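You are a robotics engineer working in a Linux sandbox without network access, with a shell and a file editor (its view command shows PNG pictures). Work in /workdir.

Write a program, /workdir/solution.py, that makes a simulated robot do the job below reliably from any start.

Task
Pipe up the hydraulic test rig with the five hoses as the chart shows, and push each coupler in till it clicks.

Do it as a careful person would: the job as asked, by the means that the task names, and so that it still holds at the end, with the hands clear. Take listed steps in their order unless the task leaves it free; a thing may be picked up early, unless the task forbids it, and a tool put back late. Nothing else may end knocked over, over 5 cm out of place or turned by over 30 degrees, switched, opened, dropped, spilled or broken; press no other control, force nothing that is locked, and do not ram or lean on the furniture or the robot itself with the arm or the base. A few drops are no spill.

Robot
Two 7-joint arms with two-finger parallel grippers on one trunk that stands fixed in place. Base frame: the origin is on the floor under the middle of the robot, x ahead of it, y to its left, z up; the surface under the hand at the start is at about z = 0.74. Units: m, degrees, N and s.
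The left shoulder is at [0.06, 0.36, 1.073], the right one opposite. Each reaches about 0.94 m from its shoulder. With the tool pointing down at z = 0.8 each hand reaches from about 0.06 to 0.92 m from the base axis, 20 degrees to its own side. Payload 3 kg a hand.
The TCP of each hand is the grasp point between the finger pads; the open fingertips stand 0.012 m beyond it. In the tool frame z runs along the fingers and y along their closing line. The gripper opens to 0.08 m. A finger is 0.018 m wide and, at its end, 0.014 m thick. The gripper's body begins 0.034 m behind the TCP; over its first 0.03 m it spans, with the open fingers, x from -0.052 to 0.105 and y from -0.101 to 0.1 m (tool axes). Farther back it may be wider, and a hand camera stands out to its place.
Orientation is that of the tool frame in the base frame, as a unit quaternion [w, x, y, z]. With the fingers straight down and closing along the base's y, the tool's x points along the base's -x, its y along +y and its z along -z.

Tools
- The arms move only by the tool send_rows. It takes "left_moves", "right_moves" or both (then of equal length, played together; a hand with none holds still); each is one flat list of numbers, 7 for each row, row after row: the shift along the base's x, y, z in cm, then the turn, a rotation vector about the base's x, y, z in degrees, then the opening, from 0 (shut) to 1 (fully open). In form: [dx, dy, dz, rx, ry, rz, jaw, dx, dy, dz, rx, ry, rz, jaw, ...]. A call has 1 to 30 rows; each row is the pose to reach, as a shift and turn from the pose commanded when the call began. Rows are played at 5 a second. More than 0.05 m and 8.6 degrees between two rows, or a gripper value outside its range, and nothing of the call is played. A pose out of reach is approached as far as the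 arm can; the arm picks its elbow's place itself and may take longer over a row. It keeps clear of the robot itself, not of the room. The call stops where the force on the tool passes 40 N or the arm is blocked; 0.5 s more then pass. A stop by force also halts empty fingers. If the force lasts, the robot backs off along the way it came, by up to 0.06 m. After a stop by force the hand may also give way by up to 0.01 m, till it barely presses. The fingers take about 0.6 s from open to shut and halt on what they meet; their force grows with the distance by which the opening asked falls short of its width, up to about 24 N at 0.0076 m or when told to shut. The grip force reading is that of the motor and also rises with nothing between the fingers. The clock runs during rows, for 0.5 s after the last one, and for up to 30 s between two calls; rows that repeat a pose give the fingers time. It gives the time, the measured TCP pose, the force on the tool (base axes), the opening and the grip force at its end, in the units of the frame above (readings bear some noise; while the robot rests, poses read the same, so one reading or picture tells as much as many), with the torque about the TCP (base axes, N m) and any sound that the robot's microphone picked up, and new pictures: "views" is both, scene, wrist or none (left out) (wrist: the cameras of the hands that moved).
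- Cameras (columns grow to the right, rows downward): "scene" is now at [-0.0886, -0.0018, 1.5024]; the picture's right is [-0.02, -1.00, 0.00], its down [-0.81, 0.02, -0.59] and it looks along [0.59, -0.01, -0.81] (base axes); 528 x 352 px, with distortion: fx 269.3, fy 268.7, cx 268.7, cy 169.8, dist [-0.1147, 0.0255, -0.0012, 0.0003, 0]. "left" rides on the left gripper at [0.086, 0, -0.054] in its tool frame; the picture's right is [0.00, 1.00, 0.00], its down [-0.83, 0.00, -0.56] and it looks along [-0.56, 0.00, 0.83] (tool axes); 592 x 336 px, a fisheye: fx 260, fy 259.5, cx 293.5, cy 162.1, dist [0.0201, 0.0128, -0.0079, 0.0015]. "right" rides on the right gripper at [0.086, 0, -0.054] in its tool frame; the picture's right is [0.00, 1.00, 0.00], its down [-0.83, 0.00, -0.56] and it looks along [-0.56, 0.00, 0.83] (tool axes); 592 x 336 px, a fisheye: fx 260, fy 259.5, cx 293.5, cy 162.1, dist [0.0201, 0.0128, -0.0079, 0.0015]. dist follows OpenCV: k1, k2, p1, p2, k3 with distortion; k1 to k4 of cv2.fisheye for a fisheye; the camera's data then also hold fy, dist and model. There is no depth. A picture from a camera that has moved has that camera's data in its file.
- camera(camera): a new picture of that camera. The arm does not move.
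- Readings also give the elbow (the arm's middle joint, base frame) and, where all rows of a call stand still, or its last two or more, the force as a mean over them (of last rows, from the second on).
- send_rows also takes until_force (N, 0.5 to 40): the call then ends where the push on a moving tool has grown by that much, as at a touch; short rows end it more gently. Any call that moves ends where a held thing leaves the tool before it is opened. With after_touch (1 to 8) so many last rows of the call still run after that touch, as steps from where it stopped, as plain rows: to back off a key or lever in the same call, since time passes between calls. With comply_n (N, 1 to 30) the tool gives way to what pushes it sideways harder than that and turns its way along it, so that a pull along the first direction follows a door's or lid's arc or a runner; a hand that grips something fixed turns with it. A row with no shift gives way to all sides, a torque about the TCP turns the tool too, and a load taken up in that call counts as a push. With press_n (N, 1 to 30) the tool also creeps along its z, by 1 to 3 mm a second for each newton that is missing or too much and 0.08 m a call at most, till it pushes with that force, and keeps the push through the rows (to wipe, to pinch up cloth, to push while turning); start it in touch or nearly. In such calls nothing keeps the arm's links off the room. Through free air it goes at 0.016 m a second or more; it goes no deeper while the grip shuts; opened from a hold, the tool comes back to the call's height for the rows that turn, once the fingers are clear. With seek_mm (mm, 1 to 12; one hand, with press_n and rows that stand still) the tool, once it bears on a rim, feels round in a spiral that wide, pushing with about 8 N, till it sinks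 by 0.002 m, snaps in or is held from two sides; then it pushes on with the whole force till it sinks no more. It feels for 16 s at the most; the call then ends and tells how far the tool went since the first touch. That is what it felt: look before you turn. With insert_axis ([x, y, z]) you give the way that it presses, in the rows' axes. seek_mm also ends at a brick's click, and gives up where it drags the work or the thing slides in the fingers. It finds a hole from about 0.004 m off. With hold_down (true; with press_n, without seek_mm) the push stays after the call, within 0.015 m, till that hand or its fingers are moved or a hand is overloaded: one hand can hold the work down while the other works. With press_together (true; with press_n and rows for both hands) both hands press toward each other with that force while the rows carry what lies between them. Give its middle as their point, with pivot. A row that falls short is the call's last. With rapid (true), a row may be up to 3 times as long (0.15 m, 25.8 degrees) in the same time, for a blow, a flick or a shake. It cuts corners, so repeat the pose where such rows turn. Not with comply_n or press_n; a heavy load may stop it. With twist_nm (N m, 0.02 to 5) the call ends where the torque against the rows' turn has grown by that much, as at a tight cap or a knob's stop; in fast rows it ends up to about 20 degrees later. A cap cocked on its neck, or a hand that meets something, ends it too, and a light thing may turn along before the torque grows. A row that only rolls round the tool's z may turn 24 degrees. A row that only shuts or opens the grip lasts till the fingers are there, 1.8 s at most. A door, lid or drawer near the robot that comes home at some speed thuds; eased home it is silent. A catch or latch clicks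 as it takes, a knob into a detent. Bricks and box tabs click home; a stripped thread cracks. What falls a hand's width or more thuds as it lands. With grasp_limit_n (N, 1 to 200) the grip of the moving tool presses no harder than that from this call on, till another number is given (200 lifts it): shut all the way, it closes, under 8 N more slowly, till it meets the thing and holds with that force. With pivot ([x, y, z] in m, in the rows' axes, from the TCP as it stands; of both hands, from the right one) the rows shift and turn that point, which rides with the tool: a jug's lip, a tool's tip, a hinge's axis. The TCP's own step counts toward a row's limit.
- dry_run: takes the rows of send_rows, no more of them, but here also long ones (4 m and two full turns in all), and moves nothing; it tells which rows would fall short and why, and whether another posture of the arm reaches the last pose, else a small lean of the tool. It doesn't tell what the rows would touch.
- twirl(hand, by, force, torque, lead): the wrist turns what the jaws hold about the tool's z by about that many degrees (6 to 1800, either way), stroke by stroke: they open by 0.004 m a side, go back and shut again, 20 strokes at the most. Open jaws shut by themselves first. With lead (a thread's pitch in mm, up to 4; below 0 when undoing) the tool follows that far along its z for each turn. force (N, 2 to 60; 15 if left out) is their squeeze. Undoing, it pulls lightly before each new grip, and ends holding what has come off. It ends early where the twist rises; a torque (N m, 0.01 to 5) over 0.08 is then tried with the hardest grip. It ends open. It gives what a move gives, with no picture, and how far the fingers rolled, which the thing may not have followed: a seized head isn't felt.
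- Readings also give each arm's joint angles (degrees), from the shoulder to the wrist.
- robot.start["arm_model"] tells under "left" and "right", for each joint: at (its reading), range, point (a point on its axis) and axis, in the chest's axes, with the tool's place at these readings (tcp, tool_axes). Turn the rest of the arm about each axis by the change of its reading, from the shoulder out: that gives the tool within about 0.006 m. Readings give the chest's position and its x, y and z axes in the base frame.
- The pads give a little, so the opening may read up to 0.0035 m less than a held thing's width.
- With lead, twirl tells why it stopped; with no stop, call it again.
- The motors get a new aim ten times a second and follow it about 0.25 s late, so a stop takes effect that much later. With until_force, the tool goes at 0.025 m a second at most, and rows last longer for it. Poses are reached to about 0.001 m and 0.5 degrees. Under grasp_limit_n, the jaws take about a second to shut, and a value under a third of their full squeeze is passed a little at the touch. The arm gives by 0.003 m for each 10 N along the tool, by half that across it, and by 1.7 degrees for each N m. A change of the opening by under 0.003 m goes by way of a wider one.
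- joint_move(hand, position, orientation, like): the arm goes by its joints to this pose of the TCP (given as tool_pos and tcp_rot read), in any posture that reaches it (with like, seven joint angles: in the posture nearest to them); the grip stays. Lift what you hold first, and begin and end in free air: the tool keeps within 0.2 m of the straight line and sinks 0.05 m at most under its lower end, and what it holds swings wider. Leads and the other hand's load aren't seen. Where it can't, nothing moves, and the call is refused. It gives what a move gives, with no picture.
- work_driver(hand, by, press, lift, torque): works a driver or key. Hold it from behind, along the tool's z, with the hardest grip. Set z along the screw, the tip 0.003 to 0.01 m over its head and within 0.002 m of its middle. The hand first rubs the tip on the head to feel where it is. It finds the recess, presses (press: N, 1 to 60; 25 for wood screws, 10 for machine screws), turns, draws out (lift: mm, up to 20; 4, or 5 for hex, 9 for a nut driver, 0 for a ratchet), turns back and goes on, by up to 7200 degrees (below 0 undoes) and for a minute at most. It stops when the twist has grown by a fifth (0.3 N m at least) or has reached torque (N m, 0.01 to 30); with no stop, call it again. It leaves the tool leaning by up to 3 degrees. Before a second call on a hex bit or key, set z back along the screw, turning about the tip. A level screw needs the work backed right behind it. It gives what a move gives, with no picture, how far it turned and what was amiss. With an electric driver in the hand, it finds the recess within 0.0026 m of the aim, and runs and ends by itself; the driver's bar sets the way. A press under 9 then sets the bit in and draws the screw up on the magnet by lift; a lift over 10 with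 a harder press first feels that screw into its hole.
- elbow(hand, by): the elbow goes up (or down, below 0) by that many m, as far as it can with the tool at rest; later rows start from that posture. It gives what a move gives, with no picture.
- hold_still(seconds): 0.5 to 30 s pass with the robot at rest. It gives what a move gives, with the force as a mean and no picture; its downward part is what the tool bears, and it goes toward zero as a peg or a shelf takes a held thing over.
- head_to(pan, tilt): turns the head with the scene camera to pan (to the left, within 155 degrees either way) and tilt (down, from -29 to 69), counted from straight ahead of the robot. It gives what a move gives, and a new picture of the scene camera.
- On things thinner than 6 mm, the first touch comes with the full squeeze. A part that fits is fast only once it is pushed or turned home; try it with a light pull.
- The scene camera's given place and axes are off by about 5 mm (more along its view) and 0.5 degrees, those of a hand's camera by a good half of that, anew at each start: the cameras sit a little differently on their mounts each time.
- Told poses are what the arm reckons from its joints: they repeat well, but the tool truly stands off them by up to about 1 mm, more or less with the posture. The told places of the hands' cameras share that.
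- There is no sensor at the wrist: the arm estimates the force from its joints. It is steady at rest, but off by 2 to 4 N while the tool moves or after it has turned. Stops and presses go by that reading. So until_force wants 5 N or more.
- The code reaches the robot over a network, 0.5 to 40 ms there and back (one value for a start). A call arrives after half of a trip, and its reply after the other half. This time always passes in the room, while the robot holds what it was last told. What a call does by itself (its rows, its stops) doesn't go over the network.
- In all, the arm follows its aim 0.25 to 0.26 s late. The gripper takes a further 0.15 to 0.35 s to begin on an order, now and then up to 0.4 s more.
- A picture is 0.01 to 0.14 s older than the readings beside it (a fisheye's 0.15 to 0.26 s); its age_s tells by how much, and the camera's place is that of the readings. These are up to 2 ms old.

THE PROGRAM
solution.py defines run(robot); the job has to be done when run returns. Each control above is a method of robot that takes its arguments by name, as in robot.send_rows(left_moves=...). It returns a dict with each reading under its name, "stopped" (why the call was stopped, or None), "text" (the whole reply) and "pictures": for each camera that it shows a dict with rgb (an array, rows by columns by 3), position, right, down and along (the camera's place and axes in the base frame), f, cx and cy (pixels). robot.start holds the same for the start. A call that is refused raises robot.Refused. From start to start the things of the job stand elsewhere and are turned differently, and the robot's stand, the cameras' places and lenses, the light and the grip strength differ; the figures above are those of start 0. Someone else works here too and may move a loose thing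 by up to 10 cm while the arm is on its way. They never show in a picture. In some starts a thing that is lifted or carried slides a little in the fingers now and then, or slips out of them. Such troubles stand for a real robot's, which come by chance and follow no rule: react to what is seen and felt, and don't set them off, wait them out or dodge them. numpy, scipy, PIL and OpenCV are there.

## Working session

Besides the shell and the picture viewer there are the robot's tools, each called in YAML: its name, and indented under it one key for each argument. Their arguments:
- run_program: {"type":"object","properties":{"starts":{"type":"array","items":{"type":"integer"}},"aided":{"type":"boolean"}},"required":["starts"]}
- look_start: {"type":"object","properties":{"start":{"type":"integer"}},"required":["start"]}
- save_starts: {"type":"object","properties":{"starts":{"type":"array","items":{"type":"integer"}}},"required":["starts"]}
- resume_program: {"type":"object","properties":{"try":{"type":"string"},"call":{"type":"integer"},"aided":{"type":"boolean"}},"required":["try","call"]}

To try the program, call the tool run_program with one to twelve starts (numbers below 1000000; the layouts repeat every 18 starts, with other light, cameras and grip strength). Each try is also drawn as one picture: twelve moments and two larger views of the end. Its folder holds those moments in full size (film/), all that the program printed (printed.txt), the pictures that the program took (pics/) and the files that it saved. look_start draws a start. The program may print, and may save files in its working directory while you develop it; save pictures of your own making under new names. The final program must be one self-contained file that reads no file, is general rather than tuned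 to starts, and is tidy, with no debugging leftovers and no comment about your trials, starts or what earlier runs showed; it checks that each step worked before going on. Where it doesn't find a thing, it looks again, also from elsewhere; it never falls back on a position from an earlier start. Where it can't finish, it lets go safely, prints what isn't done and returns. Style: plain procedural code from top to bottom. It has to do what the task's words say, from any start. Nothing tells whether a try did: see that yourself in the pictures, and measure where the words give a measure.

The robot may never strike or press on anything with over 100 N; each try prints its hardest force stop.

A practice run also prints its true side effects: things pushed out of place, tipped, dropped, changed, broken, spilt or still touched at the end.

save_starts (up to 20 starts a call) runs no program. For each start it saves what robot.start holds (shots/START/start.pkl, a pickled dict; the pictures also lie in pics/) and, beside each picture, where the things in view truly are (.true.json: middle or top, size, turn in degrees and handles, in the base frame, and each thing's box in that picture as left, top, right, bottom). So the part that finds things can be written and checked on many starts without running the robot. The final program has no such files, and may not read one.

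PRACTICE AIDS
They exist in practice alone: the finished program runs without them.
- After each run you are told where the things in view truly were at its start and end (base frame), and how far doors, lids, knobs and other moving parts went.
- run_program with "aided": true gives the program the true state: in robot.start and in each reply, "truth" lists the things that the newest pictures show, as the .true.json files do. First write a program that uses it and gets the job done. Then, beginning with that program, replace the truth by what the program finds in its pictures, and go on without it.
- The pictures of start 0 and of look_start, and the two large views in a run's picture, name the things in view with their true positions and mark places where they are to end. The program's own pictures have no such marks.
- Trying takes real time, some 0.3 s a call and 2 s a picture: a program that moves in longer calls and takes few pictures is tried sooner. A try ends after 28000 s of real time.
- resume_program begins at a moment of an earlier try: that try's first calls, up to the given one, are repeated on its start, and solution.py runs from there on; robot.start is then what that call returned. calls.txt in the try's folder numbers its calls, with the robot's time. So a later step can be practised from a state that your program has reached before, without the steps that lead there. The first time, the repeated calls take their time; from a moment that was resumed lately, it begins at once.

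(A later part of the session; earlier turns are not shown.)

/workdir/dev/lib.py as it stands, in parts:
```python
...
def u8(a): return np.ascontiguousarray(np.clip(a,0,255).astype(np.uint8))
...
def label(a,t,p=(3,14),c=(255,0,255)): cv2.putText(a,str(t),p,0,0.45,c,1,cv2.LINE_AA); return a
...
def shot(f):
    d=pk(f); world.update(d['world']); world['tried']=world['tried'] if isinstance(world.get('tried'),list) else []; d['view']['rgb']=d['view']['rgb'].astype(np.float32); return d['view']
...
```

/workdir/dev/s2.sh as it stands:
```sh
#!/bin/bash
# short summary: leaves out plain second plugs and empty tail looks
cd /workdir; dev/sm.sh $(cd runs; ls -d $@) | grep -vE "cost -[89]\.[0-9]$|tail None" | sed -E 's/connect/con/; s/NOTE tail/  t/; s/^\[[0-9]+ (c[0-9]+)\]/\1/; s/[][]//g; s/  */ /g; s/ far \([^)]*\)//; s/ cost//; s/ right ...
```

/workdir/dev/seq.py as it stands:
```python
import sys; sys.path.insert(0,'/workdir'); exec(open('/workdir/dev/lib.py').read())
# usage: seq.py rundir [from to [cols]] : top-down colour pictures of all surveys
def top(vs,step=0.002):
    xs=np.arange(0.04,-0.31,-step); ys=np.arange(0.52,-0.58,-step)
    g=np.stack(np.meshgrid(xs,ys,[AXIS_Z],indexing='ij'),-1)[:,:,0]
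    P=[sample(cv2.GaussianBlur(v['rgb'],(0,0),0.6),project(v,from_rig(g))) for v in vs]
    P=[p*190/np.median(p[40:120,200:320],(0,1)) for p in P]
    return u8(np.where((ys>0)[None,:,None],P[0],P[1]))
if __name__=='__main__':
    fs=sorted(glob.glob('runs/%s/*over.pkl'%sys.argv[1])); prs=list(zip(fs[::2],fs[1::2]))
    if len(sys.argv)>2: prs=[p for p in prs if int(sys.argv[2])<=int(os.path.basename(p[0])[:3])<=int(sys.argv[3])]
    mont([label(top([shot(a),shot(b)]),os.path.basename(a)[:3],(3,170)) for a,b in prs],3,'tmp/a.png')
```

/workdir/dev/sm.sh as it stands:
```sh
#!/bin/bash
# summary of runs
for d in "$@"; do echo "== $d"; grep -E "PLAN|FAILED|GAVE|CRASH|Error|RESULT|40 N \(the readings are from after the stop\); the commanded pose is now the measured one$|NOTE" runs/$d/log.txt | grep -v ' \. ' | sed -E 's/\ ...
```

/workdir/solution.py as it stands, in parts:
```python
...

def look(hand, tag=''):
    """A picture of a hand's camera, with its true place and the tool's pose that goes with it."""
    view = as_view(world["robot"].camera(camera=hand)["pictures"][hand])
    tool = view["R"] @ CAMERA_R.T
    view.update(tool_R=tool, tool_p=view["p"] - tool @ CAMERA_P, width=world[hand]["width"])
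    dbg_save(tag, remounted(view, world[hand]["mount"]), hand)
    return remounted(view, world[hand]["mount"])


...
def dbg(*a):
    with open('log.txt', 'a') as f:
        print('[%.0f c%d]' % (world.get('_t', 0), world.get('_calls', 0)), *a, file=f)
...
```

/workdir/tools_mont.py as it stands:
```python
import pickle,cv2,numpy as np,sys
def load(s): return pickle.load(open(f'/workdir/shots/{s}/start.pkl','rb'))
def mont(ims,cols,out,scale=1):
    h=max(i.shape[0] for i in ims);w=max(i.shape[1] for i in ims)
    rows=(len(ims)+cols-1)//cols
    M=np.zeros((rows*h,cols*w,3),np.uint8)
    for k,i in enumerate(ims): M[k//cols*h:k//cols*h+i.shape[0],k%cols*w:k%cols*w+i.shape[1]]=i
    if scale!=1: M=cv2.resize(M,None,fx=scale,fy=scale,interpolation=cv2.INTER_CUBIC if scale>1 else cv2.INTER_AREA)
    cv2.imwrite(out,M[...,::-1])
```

```bash
cd /workdir && grep -nE "STOP" runs/030_start68/log.txt | grep -vE "as much as was asked|sank and bears" | cut -c1-330; grep -E "PLAN|ENDS|NOTE" runs/030_start68/log.txt | cut -c1-200 | head -14; python3 dev/seq.py 030_start68 7 47
```

```text
97:[105 c54]    . send_ r [-177.9, 181.2, 148.8] F [1.3, 0.1, -1.8] w 0.0 30.8 q 97 26 -41 122 41 36 -67 STOP stopped in row 9 (right hand): the held thing left the tool; the commanded pose is now the measured one heard: thud
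332:[435 c171]    . send_ l [-160.7, 35.8, 105.3] F [2.9, 2.6, 0.9] w 0.0 31.1 q 37 14 9 144 -1 13 -10 STOP stopped in row 14 (left hand): the held thing left the tool; the commanded pose is now the measured one
483:[630 c268]    . send_ r [-111.8, -15.4, 13.8] F [1.0, 0.9, 1.2] w 0.0 31.1 q 34 30 -2 135 -70 7 101 STOP stopped in row 10 (right hand): the force on the tool passed its limit at 40 N (the readings are from after the stop); the commanded pose is now the m
[23 c21] ENDS blu(-154,384,99)2.1 blu(-127,83,-96)2.1 red(-35,59,-102)2.2 red(25,337,69)1.6 yel(-101,-355,-93)2.5 yel(-89,-68,90)2.4 gre(-136,-112,-90)2.2 gre(-199,186,111)2.1 bla(-111,-207,102)2.5 bl
[23 c21] PLAN 7 connect left blue [-0.154  0.384] TANK far [-0.22   0.065] cost 5.4
[49 c32] NOTE tail None
[72 c46] ENDS blu(-165,42,-81)2.2 red(-35,58,-102)2.2 red(25,336,69)1.5 yel(-101,-355,-93)2.5 yel(-88,-68,87)2.4 gre(-199,185,111)2.2 gre(-136,-112,-84)2.1 bla(-111,-207,102)2.5 bla(-48,-564,-84)2.4
[72 c46] PLAN 12 connect right green [-0.199  0.185] DOWN far [-0.2   -0.019] cost 7.1
[111 c59] ENDS blu(-173,45,-90)2.2 red(-35,59,-102)2.2 red(26,338,72)1.5 yel(-101,-355,-93)2.5 yel(-89,-68,87)2.4 gre(-202,205,102)2.1 gre(-138,-95,-84)2.0 bla(-111,-207,102)2.5 bla(-48,-564,-84)2.4
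[111 c59] PLAN 15 rake right yellow [-0.089 -0.068] at -67,-156,0 far [1. 0.] cost 9.2
[150 c69] ENDS blu(-173,45,-90)2.1 red(-35,59,-102)2.3 red(25,337,72)1.5 yel(-100,-356,-81)2.6 yel(-105,-70,75)2.4 gre(-138,-95,-84)2.1 gre(-203,205,102)2.1 bla(-131,-208,108)2.6 bla(-48,-563,-84)2.4
[150 c69] PLAN 17 rake left red [-0.035  0.059] at -23,118,0 press far [1. 0.] cost 9.4
[190 c79] ENDS blu(-173,45,-90)2.2 red(-129,59,-108)2.1 red(-1,305,51)2.1 yel(-99,-355,-81)2.6 yel(-104,-69,75)2.5 gre(-138,-95,-84)2.1 gre(-202,205,102)2.1 bla(-131,-208,108)2.6 bla(-48,-563,-81)2.4
[190 c79] PLAN 19 connect left red [-0.129  0.059] PUMP far [-0.22   0.022] cost 4.7
[214 c90] NOTE tail None
[233 c104] ENDS blu(-173,59,-88)0.0 red(-185,5,-93)2.0 yel(-99,-355,-81)2.6 yel(-104,-70,75)2.5 gre(-138,-95,-84)2.1 gre(-203,205,102)2.1 bla(-131,-208,108)2.6 bla(-48,-563,-84)2.4
[233 c104] PLAN 24 rake right yellow [-0.104 -0.07 ] at -98,-138,0 far [1. 0.] cost 12.5
```

View /workdir/tmp/a.png

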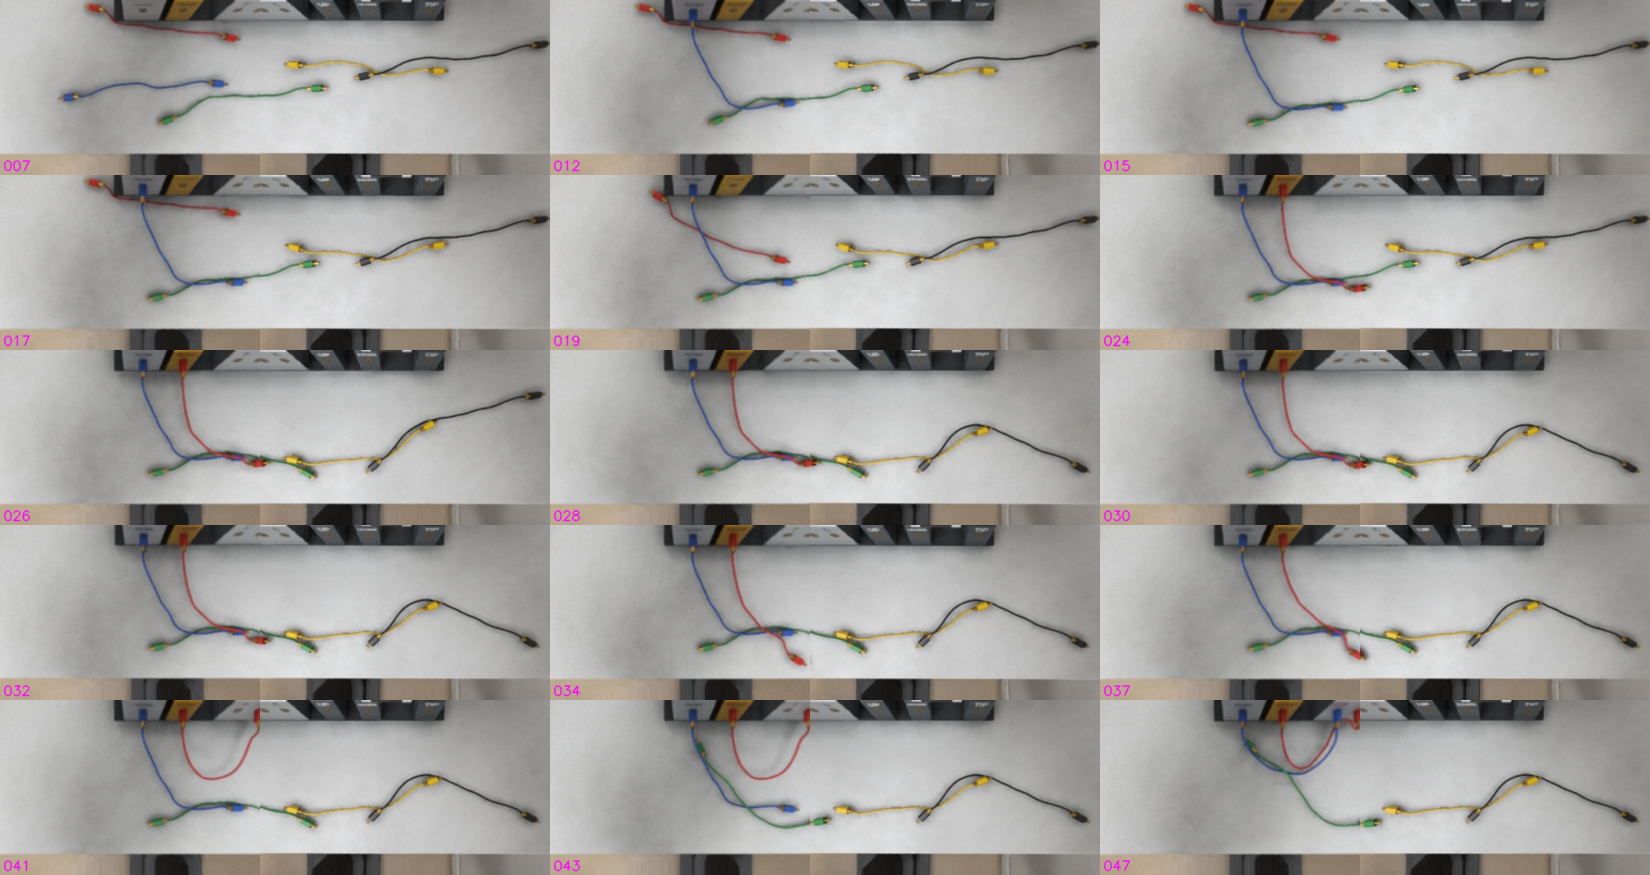

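```bash
cd /workdir && sed -n 476,490p runs/030_start68/log.txt | cut -c1-420; grep -l "passed its limit" runs/0[23]*/log.txt; grep -h "passed its limit" runs/0[23]*/log.txt | cut -c1-140; grep -h "\] touch" runs/0[23]*/log.txt | wc -l; ls runs/030_start68 | grep -v pkl; grep -n "26[6-9]" runs/030_start68/calls.txt | head
```

```text
[618 c264] ENDS yel(-121,-344,-69)2.6 yel(-179,-66,81)2.4 gre(-132,24,93)2.0 bla(-191,-226,135)2.6 bla(-196,-542,-117)2.5
[618 c264]   option green relay [-0.132  0.024] 93.0 right None cost -1.4
[618 c264]   option green rake [-0.132  0.024] 93.0 right None cost -3.7
[618 c264] PLAN 53 rake right green [-0.132  0.024] at -111,-15,0 far [1. 0.] cost -3.7
[623 c265]    . joint l [-100.1, 500.1, 280.0] F [-2.5, -2.3, 0.3] w 0.0 27.9 q -11 -14 -2 140 -3 64 -11 
[625 c266]    . joint r [-132.5, -15.7, 183.7] F [-0.6, 0.9, 1.6] w 0.0 31.1 q 21 -2 18 149 -24 23 61 
[628 c267]    . send_ r [-112.3, -15.6, 26.1] F [-0.7, 0.7, 2.0] w 0.0 31.1 q 32 28 0 136 -67 8 98 
[630 c268]    . send_ r [-111.8, -15.4, 13.8] F [1.0, 0.9, 1.2] w 0.0 31.1 q 34 30 -2 135 -70 7 101 STOP stopped in row 10 (right hand): the force on the tool passed its limit at 40 N (the readings are from after the stop); the commanded pose is now the m
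[630 c268] touch 0.0138
[633 c269]    . send_ r [-169.8, -25.4, 15.1] F [0.8, 0.4, -1.1] w 0.0 0.5 q 42 26 -7 141 -83 6 118 
[635 c270]    . send_ r [-169.7, -25.5, 165.2] F [1.5, -1.1, -3.0] w 0.0 0.1 q 24 -3 18 154 -14 23 55 
[637 c271]    . joint r [-80.3, -260.3, 259.7] F [-0.9, -1.8, -3.3] w 0.0 0.0 q 8 -4 -2 131 2 74 5 
[638 c272]    . joint l [-80.3, 259.8, 260.3] F [0.6, -2.4, -0.9] w 0.0 27.6 q 3 0 13 127 6 74 13 
[638 c273] pic 55 over left
[638 c274] pic 56 over right
runs/021_start15/log.txt
runs/021_start17/log.txt
runs/022_start24/log.txt
runs/030_start68/log.txt
[38 c27]    . send_ r [-128.2, -382.8, 13.2] F [-1.9, -0.9, -0.6] w 0.0328 0.0 q 80 38 -48 149 62 23 72 STOP stopped in row 13 (right hand):
[242 c124]    . send_ r [-169.6, -335.1, 13.5] F [-0.1, 2.4, -0.2] w 0.0174 2.8 q -10 24 31 162 24 -9 -80 STOP stopped in row 1 (right hand)
[242 c124] FAILED the right hand was stopped: stopped in row 1 (right hand): the force on the tool passed its limit at 40 N (the readings ar
[36 c28]    . send_ l [-228.9, 24.8, 15.0] F [0.0, -1.5, 2.5] w 0.0134 42.3 q 17 34 18 131 -6 11 -52 STOP stopped in row 1 (left hand): the 
[36 c28] FAILED the left hand was stopped: stopped in row 1 (left hand): the force on the tool passed its limit at 40 N (the readings are fr
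[459 c261]    . send_ l [-187.7, -93.7, 13.5] F [0.6, -1.3, 1.4] w 0.033 0.0 q 29 37 12 125 -12 11 -20 STOP stopped in row 12 (left hand): t
[630 c268]    . send_ r [-111.8, -15.4, 13.8] F [1.0, 0.9, 1.2] w 0.0 31.1 q 34 30 -2 135 -70 7 101 STOP stopped in row 10 (right hand): the
323
calls.txt
film
film.png
log.txt
pics
printed.txt
solution.py
109:109 267.3 s send_rows
110:110 268.8 s send_rows
266:266 625.4 s joint_move
267:267 627.5 s send_rows
268:268 630.0 s send_rows
269:269 633.1 s send_rows
```

```bash
cd /workdir && grep -oh "passed its limit at [0-9]* N" runs/*/log.txt | sort | uniq -c; grep -c "came down on" runs/0[23]*/log.txt | grep -v ":0"; grep -h "\] touch" runs/0[23]*/log.txt | awk '{print $4}' | sort | uniq -c | tr '\n' ' '; echo; grep -h -B1 "\] touch" runs/0[23]*/log.txt | grep -oE "in row [0-9]+" | sort -k3 -n | uniq -c | tr '\n' ' '
```

```text
     20 passed its limit at 40 N
      2 passed its limit at 44 N
      2 passed its limit at 50 N
runs/022_start26/log.txt:2
runs/023_start41/log.txt:4
      1 0.0124       3 0.0125       3 0.0126      11 0.0127       9 0.0128      12 0.0129      19 0.013      14 0.0131      24 0.0132      23 0.0133      18 0.0134      14 0.0135      21 0.0136      19 0.0137      13 0.0138      13 0.0139      11 0.014       8 0.0141      15 0.0142       9 0.0143       3 0.0144       6 0.0145       4 0.0146       4 0.0147       7 0.0149       2 0.015       3 0.0151       2 0.0152       4 0.0153       1 0.0154       4 0.0155       1 0.0156       2 0.0159       2 0.0161       1 0.0162       2 0.0166       1 0.0167       1 0.0168       2 0.017       3 0.0173       1 0.0174       2 0.0176       1 0.0177       2 0.0179       1 0.0181       1 0.0185 
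      1 in row 6       2 in row 7      10 in row 8       4 in row 9       9 in row 10      21 in row 11      33 in row 12      45 in row 13      85 in row 14      77 in row 15      35 in row 16       1 in row 17 
```

View /workdir/runs/030_start68/film.png

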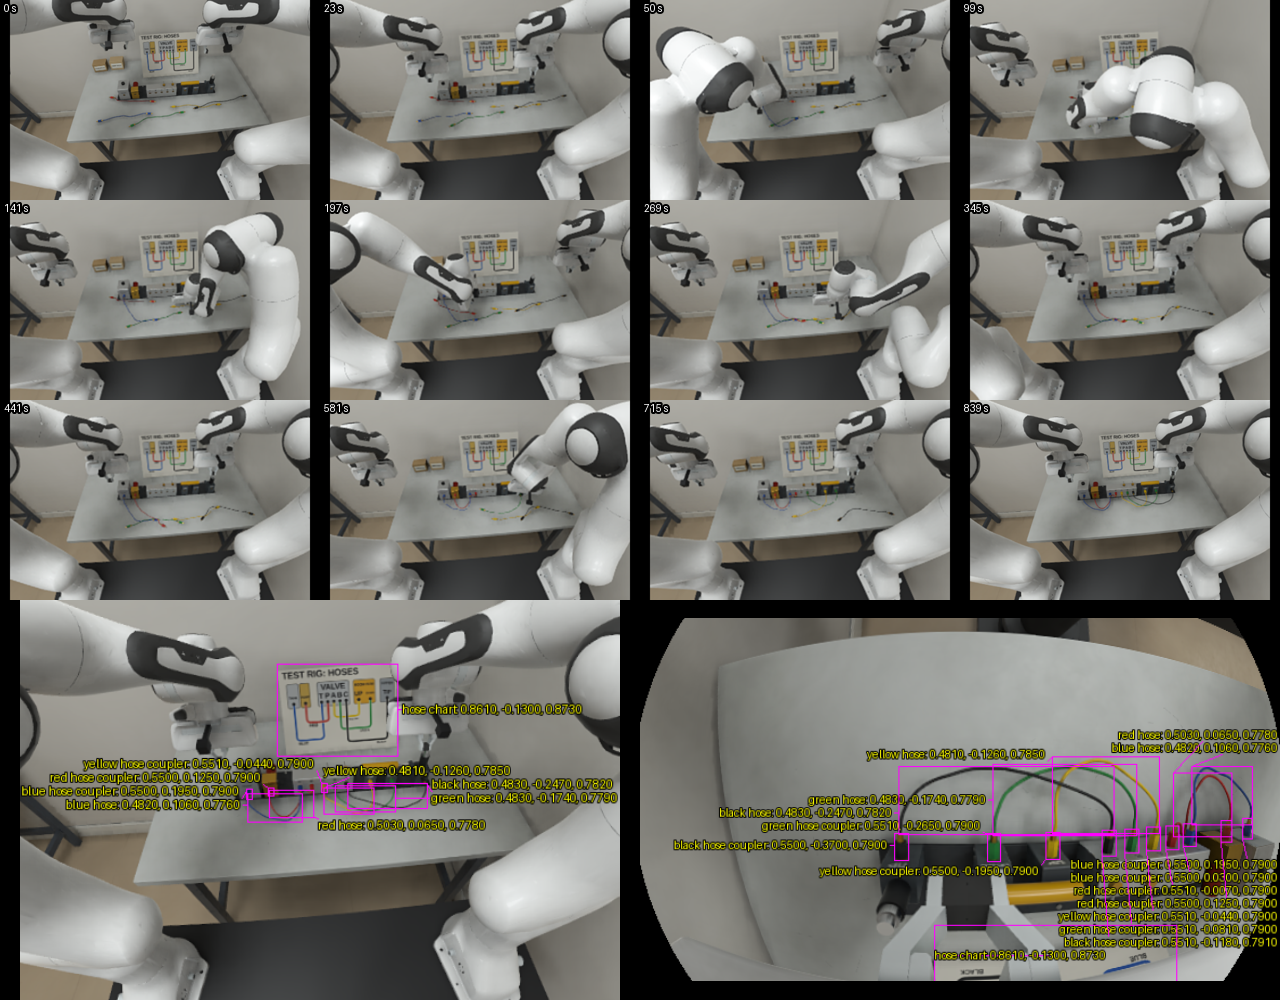

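```bash
cd /workdir && ls runs/030_start68 | grep -E "^04[0-9]|^07" | tr '\n' ' '; cat dev/lib.py | head -40; cat > tmp/q.py <<'E'
import sys; sys.path.insert(0,'/workdir'); exec(open('/workdir/dev/lib.py').read())
fs=sorted(glob.glob('runs/030_start68/04[0167]*.pkl'))
mont([label(cv2.resize(u8(shot(f)['rgb']),None,fx=1.3,fy=1.3),os.path.basename(f)) for f in fs],2,'tmp/a.png')
E
python3 tmp/q.py
```

```text
040_held_red.pkl 041_over.pkl 042_over.pkl 043_over.pkl 044_over.pkl 045_close_blue.pkl 046_held_blue.pkl 047_over.pkl 048_over.pkl 049_close_green.pkl 070_close_black.pkl 071_tail_black.pkl 072_held_black.pkl 073_over.pkl 074_over.pkl 075_close_black.pkl 076_held_black.pkl 077_over.pkl 078_over.pkl import glob,pickle,json,time,sys,os
for _f in sorted(glob.glob('/workdir/src/*.py')): exec(compile(open(_f).read(),_f,'exec'))
from tools_mont import mont,load
def u8(a): return np.ascontiguousarray(np.clip(a,0,255).astype(np.uint8))
def zoom(a,s): return cv2.resize(u8(a),None,fx=s,fy=s,interpolation=cv2.INTER_CUBIC)
def label(a,t,p=(3,14),c=(255,0,255)): cv2.putText(a,str(t),p,0,0.45,c,1,cv2.LINE_AA); return a
def pk(f): return pickle.load(open(f,'rb'))
np.set_printoptions(suppress=True,linewidth=200)
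def dbg(*a):
    if os.environ.get('V'): print(*a)
def dbg_save(*a,**k): pass
def shot(f):
    d=pk(f); world.update(d['world']); world['tried']=world['tried'] if isinstance(world.get('tried'),list) else []; d['view']['rgb']=d['view']['rgb'].astype(np.float32); return d['view']
def files(run,pat='*'): return [f for f in sorted(glob.glob('/workdir/runs/%03d_*/%s.pkl'%(int(run),pat))) if os.path.getsize(f)>5e5]
PAL=np.array([(40,80,255),(255,30,30),(240,200,0),(20,170,40),(0,0,0)],float)
def draw_bench(b,s=1):
    c=b['cover']; im=255*(1-c.sum(-1,keepdims=True).clip(0,1))+c@PAL
    im=u8(im[::-1,::-1]); H,W=im.shape[:2]; im=zoom(im,s)
    def px(p): q=(np.array(p[:2])-b['corner'])*1000; return (int((W-.5-q[1])*s),int((H-.5-q[0])*s))
    for e in b.get('ends',[]):
        cv2.arrowedLine(im,px(e['p']),px(e['p']+0.04*heading(e['yaw'])),(255,0,255),1,cv2.LINE_AA); label(im,'%s %.1f'%(e['colour'][:3],e['score']),px(e['p']+[0.014,0.02,0]))
        for t in e.get('trail',[]): cv2.circle(im,px(t),1,(0,255,255),-1)
    return im
def draw_fit(v,p,R,s=3,half=(55,65),txt=''):
    c=project(v,p).astype(int); x0,y0=c[0]-half[0],c[1]-half[1]
    im=np.pad(v['rgb'],((200,200),(200,200),(0,0)))[y0+200:y0+200+2*half[1],x0+200:x0+200+2*half[0]]
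    im=zoom(255*(im/255)**0.75,s)
    for e in coupler_outline((v['p']-p)@R)[0]:
        for q in project(v,p+e@R.T): cv2.circle(im,tuple((((q-[x0,y0]+.5)*s-.5)*16).astype(int).tolist()),12,(255,0,255),-1,cv2.LINE_AA,4)
    return label(im,txt,c=(0,255,255))
def state(run,n):
    fs=[glob.glob('/workdir/runs/%s/%03d_*.pkl'%(run,k))[0] for k in (n,n+1)]
    return map_hoses([shot(f) for f in fs])
def end_of(b,c,i=0): return [e for e in b['ends'] if e['colour']==c][i]
def trace(hand,way):
    q=postures_for(hand,*way[0]); Q=[q]; R=[posture_room(hand,q)]
    if len(q)==0: print('no posture'); return
    for a,b in zip(way,way[1:]):
        r=np.full(len(q),99.)
        for p,Rr in poses_along([a,b],.04,15):
```

View /workdir/tmp/a.png

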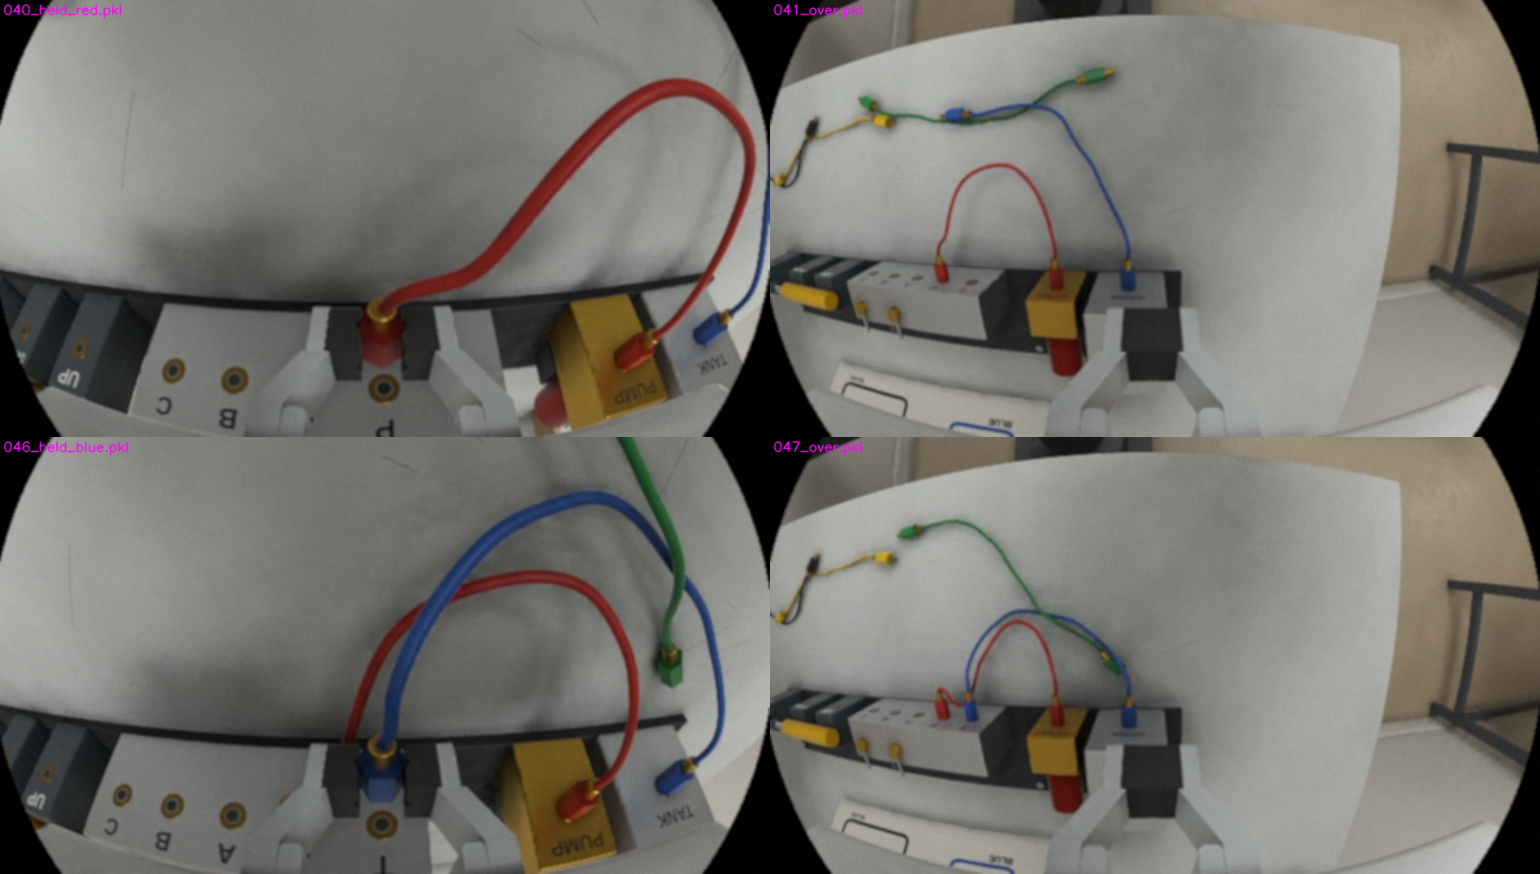

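```bash
cd /workdir && dev/s2.sh 030_start66 024_start48 022_start30 | cut -c1-170; cat dev/pl.py; cat dev/ed.py
```

```text
== 022_start30
c20 7 con R yellow .006 -.45 UP 5.7
c32 t ((-.144, .057), 78, 2.8)
c68 16 rake L red -.099 .027 at -89,75,0 press 8.2
c78 18 con L red -.152 .027 PUMP 7.3
c103 23 relay L red -.182 -.018 at -134,84,38 3.3
c117 25 relay L red -.195 .003 at -139,119,32 3.9
c131 27 relay R red -.203 .011 at -142,125,33 4.8
c145 29 relay L red -.203 .014 at -134,135,34 5.5
c159 31 relay L red -.212 .017 at -211,17,57 3.2
c195 37 rake R green -.049 .003 at -138,-24,0 1.4
c205 39 relay L green -.051 .004 at -126,-34,12 11.3
c219 41 relay L green -.216 -.144 at -216,-144,-77 8.5
c233 43 con R green -.161 .136 DOWN 6.9
c279 52 con L blue -.195 .081 TANK 2.5
c289 t ((-.158, .016), -78, 2.1)
c325 61 relay R black -.153 -.354 at -152,-353,71 11.4
c339 63 con R black -.162 -.381 TIP 5.9
c386 RESULT 
== 024_start48
c20 7 con R yellow .007 -.451 UP 6.5
c68 16 rake L red -.099 .027 at -89,75,0 press 8.2
c78 18 con L red -.152 .027 PUMP 7.3
c89 t ((-.14 , -.032), -75, 2.4)
c92 t ((-.145, -.036), -75, 2.4)
c128 28 relay R black -.152 -.353 at -151,-353,71 1.9
c142 30 con R black -.16 -.382 TIP 5.8
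c190 39 relay L green -.12 .307 at -119,307,81 11.2
c206 41 con L blue -.193 .081 TANK 3.6
c230 46 relay L blue -.194 .031 at -179,62,71 .2
c268 52 relay L green -.162 -.142 at -162,-142,-54 1.1
c282 54 relay R green -.16 -.14 at -159,-140,-65 1.1
c298 56 relay L green -.033 .041 at -106,1,32 11.3
c312 58 con R green -.182 .098 DOWN 2.8
c359 RESULT 
== 030_start66
c21 7 con R yellow .005 -.451 UP 6.6
c69 16 rake L red -.099 .027 at -89,76,0 press 8.3
c79 18 con L red -.153 .026 PUMP 7.3
c128 27 relay R green -.049 .01 at -121,-6,0 11.5
c145 29 relay R green -.182 .127 at -175,32,85 12.8
c159 31 con R green -.186 .009 DOWN 3.0
c169 t ((-.137, -.028), 30, 2.6)
c184 36 rake R green -.137 -.037 at -150,-68,0 -1.1
c216 42 con L blue -.194 .08 TANK 2.5
c226 t ((-.151, .043), -60, 2.4)
c262 51 relay R black -.044 -.012 at -111,-182,35 19.1
c276 53 relay L black -.039 -.048 at -149,-59,-135 12.9
c290 55 con R black -.21 -.012 TIP 3.6
c336 RESULT 
import sys; sys.path.insert(0,'/workdir'); exec(open('/workdir/dev/lib.py').read())
for a in sys.argv[1:]:
    r,s,n=a.split('/'); b=state('%03d_start%s'%(int(r),s),int(n)); t=time.time()
    p=plan_next(b)
    print(a,'NONE' if p['cost']==np.inf else (p['step'].__name__,p['hand'],p['end']['colour'],p['grip'][0].round(3),round(p['grip'][1]),p.get('port'),p.get('pressing'),to_rig(p['way'][-1][0]).round(3),round(p['cost'],1)),'%.0fs'%(time.time()-t))
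def sub(f,a,b,n=1):
    import glob
    f=glob.glob('/workdir/src/%s*'%f)[0]
    s=open(f).read(); assert s.count(a)==n,(f,a,s.count(a)); open(f,'w').write(s.replace(a,b))
def fun(f,name,text):
    import glob,re
    f=glob.glob('/workdir/src/%s*'%f)[0]
    s=open(f).read(); a=s.index('\ndef %s('%name)+1
    m=re.search(r'\n\n\n(def |# ---|class )',s[a:]); b=a+m.start()+1 if m else len(s)
    open(f,'w').write(s[:a]+text.strip('\n')+'\n'+s[b:] if text else s[:a]+s[b+2:])
```

```bash
cd /workdir && cat > dev/make_final.py <<'E'
import glob,re,ast,sys
s=''.join(open(f).read() for f in sorted(glob.glob('/workdir/src/*.py')))
s=''.join(l for l in s.splitlines(True) if not re.match(r'\s*dbg(_save)?\(',l))
s=s.replace("def look(hand, tag=''):","def look(hand):")
s=re.sub(r", '(close_|held_|tail_)' \+ colour\)",")",s)
s=re.sub(r", '(over|rig|ports|chart)'\)",")",s)
assert 'dbg' not in s and '_n[' not in s and 'truth' not in s and 'open(' not in s
tree=ast.parse(s)
# names that are defined but never read
reads={n.id for n in ast.walk(tree) if isinstance(n,ast.Name) and isinstance(n.ctx,ast.Load)}
for n in tree.body:
    names=[n.name] if isinstance(n,(ast.FunctionDef,ast.ClassDef)) else [a.asname or a.name for a in n.names] if isinstance(n,(ast.Import,ast.ImportFrom)) else [t.id for t in ast.walk(n) if isinstance(t,ast.Name) and isinstance(t.ctx,ast.Store)]
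    for k in names:
        if k not in reads and k!='run': print('unused global',k)
for f in tree.body:
    if isinstance(f,ast.FunctionDef):
        r={n.id for n in ast.walk(f) if isinstance(n,ast.Name) and isinstance(n.ctx,ast.Load)}
        w={n.id for n in ast.walk(f) if isinstance(n,ast.Name) and isinstance(n.ctx,ast.Store)}|{a.arg for a in f.args.args}
        if w-r-{'_'}: print('unused in',f.name,w-r-{'_'})
print('lines',s.count('\n'),'over 120:',sum(len(l)>120 for l in s.splitlines()),'max',max(map(len,s.splitlines())), 'single quotes', [l for l in s.splitlines() if re.search(r"[ (]'[a-z]",l)])
open(sys.argv[1] if len(sys.argv)>1 else '/workdir/solution.py','w').write(s)
E
python3 dev/make_final.py && python3 -m py_compile solution.py; python3 -m pyflakes solution.py 2>&1 | head; python3 - <<'E'
import ast
t=ast.parse(open('/workdir/solution.py').read())
print([f.name for f in t.body if isinstance(f,ast.FunctionDef) and not ast.get_docstring(f)])
E
awk 'length>120{print FILENAME":"FNR": "length}' src/*.py | wc -l
```

```text
unused in rake {'others'}
lines 1474 over 120: 43 max 138 single quotes []
python3.13: No module named pyflakes
['unit', 'norm', 'wrap', 'turn', 'heading', 'yaw_of', 'at_height', 'as_view', 'project', 'rays', 'in_picture', 'from_rig', 'to_rig', 'colour_features', 'soft_disc', 'disc', 'ports_of', 'shoulder', 'take_readings', 'touched', 'shifted', 'rig_pose', 'cheapest', 'ends_of', 'begun', 'way_in', 'plan_connect', 'connect', 'relay', 'rake', 'lift_clear', 'parked', 'look_at_chart', 'set_up', 'carry_out', 'run']
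48
```

```bash
cd /workdir && cp -r src tmp/src_030 && awk 'length>120 && !/dbg\(/{print substr(FILENAME,5,2)":"FNR":"$0}' src/*.py
```

```text
20:130:    best = np.clip(sample(grey, pixels + 2.5 * normals) - sample(grey, pixels - 2.5 * normals), -20, 60).mean(1).argmax()
20:132:    rise = sample(grey, lines + normals[:, None], cv2.INTER_CUBIC) - sample(grey, lines - normals[:, None], cv2.INTER_CUBIC)
30:83:    return dict(cover=cover, corner=np.array([xs[0], ys[0]]), range=np.where(seen, norm(grid - to_rig(view["p"])), np.inf))
30:180:        twins = [other for other in bench["ends"] if other["colour"] == end["colour"] and norm(other["p"] - end["p"]) < 0.025]
30:184:    bench["ends"] = [dict(end, trail=follow_hose(bench, end)) for colour in COLOURS for end in loose_ends(bench, colour)]
35:20:        return ~solid(points[..., None, :] + unit(eye - points)[..., None, :] * np.arange(start, 0.04, 0.001)[:, None]).any(-1)
35:37:    signs = np.array([sign for group, sign in groups for _ in group]) * (unit(edges.mean(1)[:, 1:]) @ unit(eye[1:]) > 0.7)
35:56:        orange = np.clip(((share[..., 0] - share[..., 1]) / np.maximum(share[..., 0] - share[..., 2], 0.05) - 0.24) / 0.08, 0, 1)
35:66:        signs = signs * np.sign(normals.mean(1) @ (project(view, best[0] + 0.01 * best[1][:, 0]) - project(view, best[0])))
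35:72:        slope = sum(sample(cv2.Sobel(smooth, -1, 1 - k, k, scale=blur / 8), rim) * np.float32(normals[..., k]).reshape(-1, 1)
35:74:        sharp = (np.log1p(norm(slope) / 0.02) * np.where(slope[..., :2].sum(-1) * signs < 0, -1, 1)) @ weights / weights.sum()
35:87:    fits = [fit_coupler(view, colour, from_rig(p + raised * Z), turn(Z, world["rig_yaw"] + yaw), [10, 10, 0.2, 8, 3, 20], 0.0, droop)
40:55:    """The hand's least distance from the rig, the chart and plugged couplers; with an opening, the fingers count too."""
40:61:    couplers = np.reshape([(-0.036, 0.0, y - 0.008, y + 0.008, 0.0, z + 0.007) for _, y, z in PORTS[list(plugged)]], (-1, 6))
40:195:        reply = take_readings(world["robot"].joint_move(hand=hand, position=p.tolist(), orientation=[w, x, y, z], like=q.tolist()))
40:216:    if all(hand_gap(*pose, 0.04) > 0.025 and pose[0][2] > TABLE_Z + 0.09 for pose in passed) and by_joints(hand, p, R, q):
50:77:    return {name: cKDTree(np.concatenate([np.full((3, 2), 9.0)] + [found[other] for other in colours if other != colour]))
50:87:    """What it costs to set the fingers down where they have been before, or inside a loop, round which a hose would wind."""
50:144:    """Carries a hanging hose sideways past the place p, lets its tail settle, and draws it back there on the way to a port.
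50:164:        plans.append(dict(step=connect, cost=cost + grip_cost(hand, p, yaw), hand=hand, q=q, way=way, port=port, tail=p))
50:181:                for hand in hands_for(end["p"], PORTS[first], p + past * Y) if cost + doubt + 0.6 < best["cost"] else ():
50:183:                    best = cheapest([best, dict(step=connect, hand=hand, q=q, way=way[1:], port=first, tail=p, past=past,
50:198:    """The spot and the way for a grip on point k of a half plugged hose that bring its end to goal, keeping it slack."""
50:208:    """The same for a loose hose. It is dragged, unless that might sweep it or another one off the bench: then it is lifted out."""
50:221:    """Where the fingers fit round an end's sleeve or the hose behind it: (cost, hand, index on its line, yaw, askew)."""
50:223:    for k in [0, 2] * (end["score"] > 0) + list(range(9, min(len(line) - 2, 32 if end["colour"] in begun() else 40), 2)):
50:229:                cost = (0.15 * k or 1.5) + abs(yaw) / 200 + (askew % 180 > 0) + 0.01 / room + grip_cost(hand, line[k], yaw)
50:244:                usable[tuple(goal)] = plan_connect(dict(end, p=goal, yaw=goal_yaw, score=1, under=set()), others)["cost"]
50:248:            if cost + 1 < best["cost"] and hand in hands_for(spot) and hand_gap(*way[-1], GAPE, world["plugged"]) > 0.006:
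50:250:                best = cheapest([best, dict(step=relay, cost=cost + effort, hand=hand, q=q, way=way, grip=(line[k], yaw), tail=line[-1])])
50:261:        edge = at_height(line[k], 0.0) + X * (-0.004 if pressing else (0.013 if behind < 0.03 else 0.009) + 0.016 * abs(along[0]))
50:263:        starts = [(tcp, tilt) for tcp, tilt in starts if hand_gap(*rig_pose(*tcp, tilt=tilt), 0.0, world["plugged"]) > 0.003]
50:269:            lies = np.array([min(end["p"][0], 0.9 * max(0.0, behind - 0.03) - depth - 0.017), end["p"][1] + aside, AXIS_Z])
50:282:                return dict(step=rake, cost=cost + effort + 1, hand=hand, q=q, way=way, grip=(tcp, 0.0), pressing=pressing)
50:294:    """A cost for starting on a hose that lies under a loose one, or whose loop will cover one; less if it might fall."""
50:307:    grippable = any(end["score"] > 0 and grip_room(others, end["p"], end["yaw"]) > 0.003 for end in ends_of(bench, colour))
60:25:        if norm(p - end["p"]) > 0.035 or abs(wrap(yaw - end["yaw"])) > 30 or hand_gap(*holding(p, yaw), GAPE, world["plugged"]) < 0.002:
60:63:    """Looks at the held coupler and its port; gives the tool's pose with the coupler level and its tip at the port's mouth."""
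60:154:    move(hand, shifted(hand, rise * Z) + shifted(hand, at_height(way[3][0] - way[2][0], rise)), speed=0.025, until_force=15)
60:174:    places = [place for place in resting_places(others, plan["end"]["colour"], plan["tail"]) if hand in hands_for(place[1])]
60:201:    pulled_out = {port for colour in COLOURS for port in ports_of(colour, True) if not sits_in_port(bench, views, colour, port)}
60:217:            p, yaw, score = max((p, yaw, score), find_rig(as_view(robot.head_to(pan=pan, tilt=tilt)["pictures"]["scene"])),
60:296:    world.update(robot=robot, arm_model=robot.start["arm_model"], chest=np.array(robot.start["chest position"]), left={}, right={},
```

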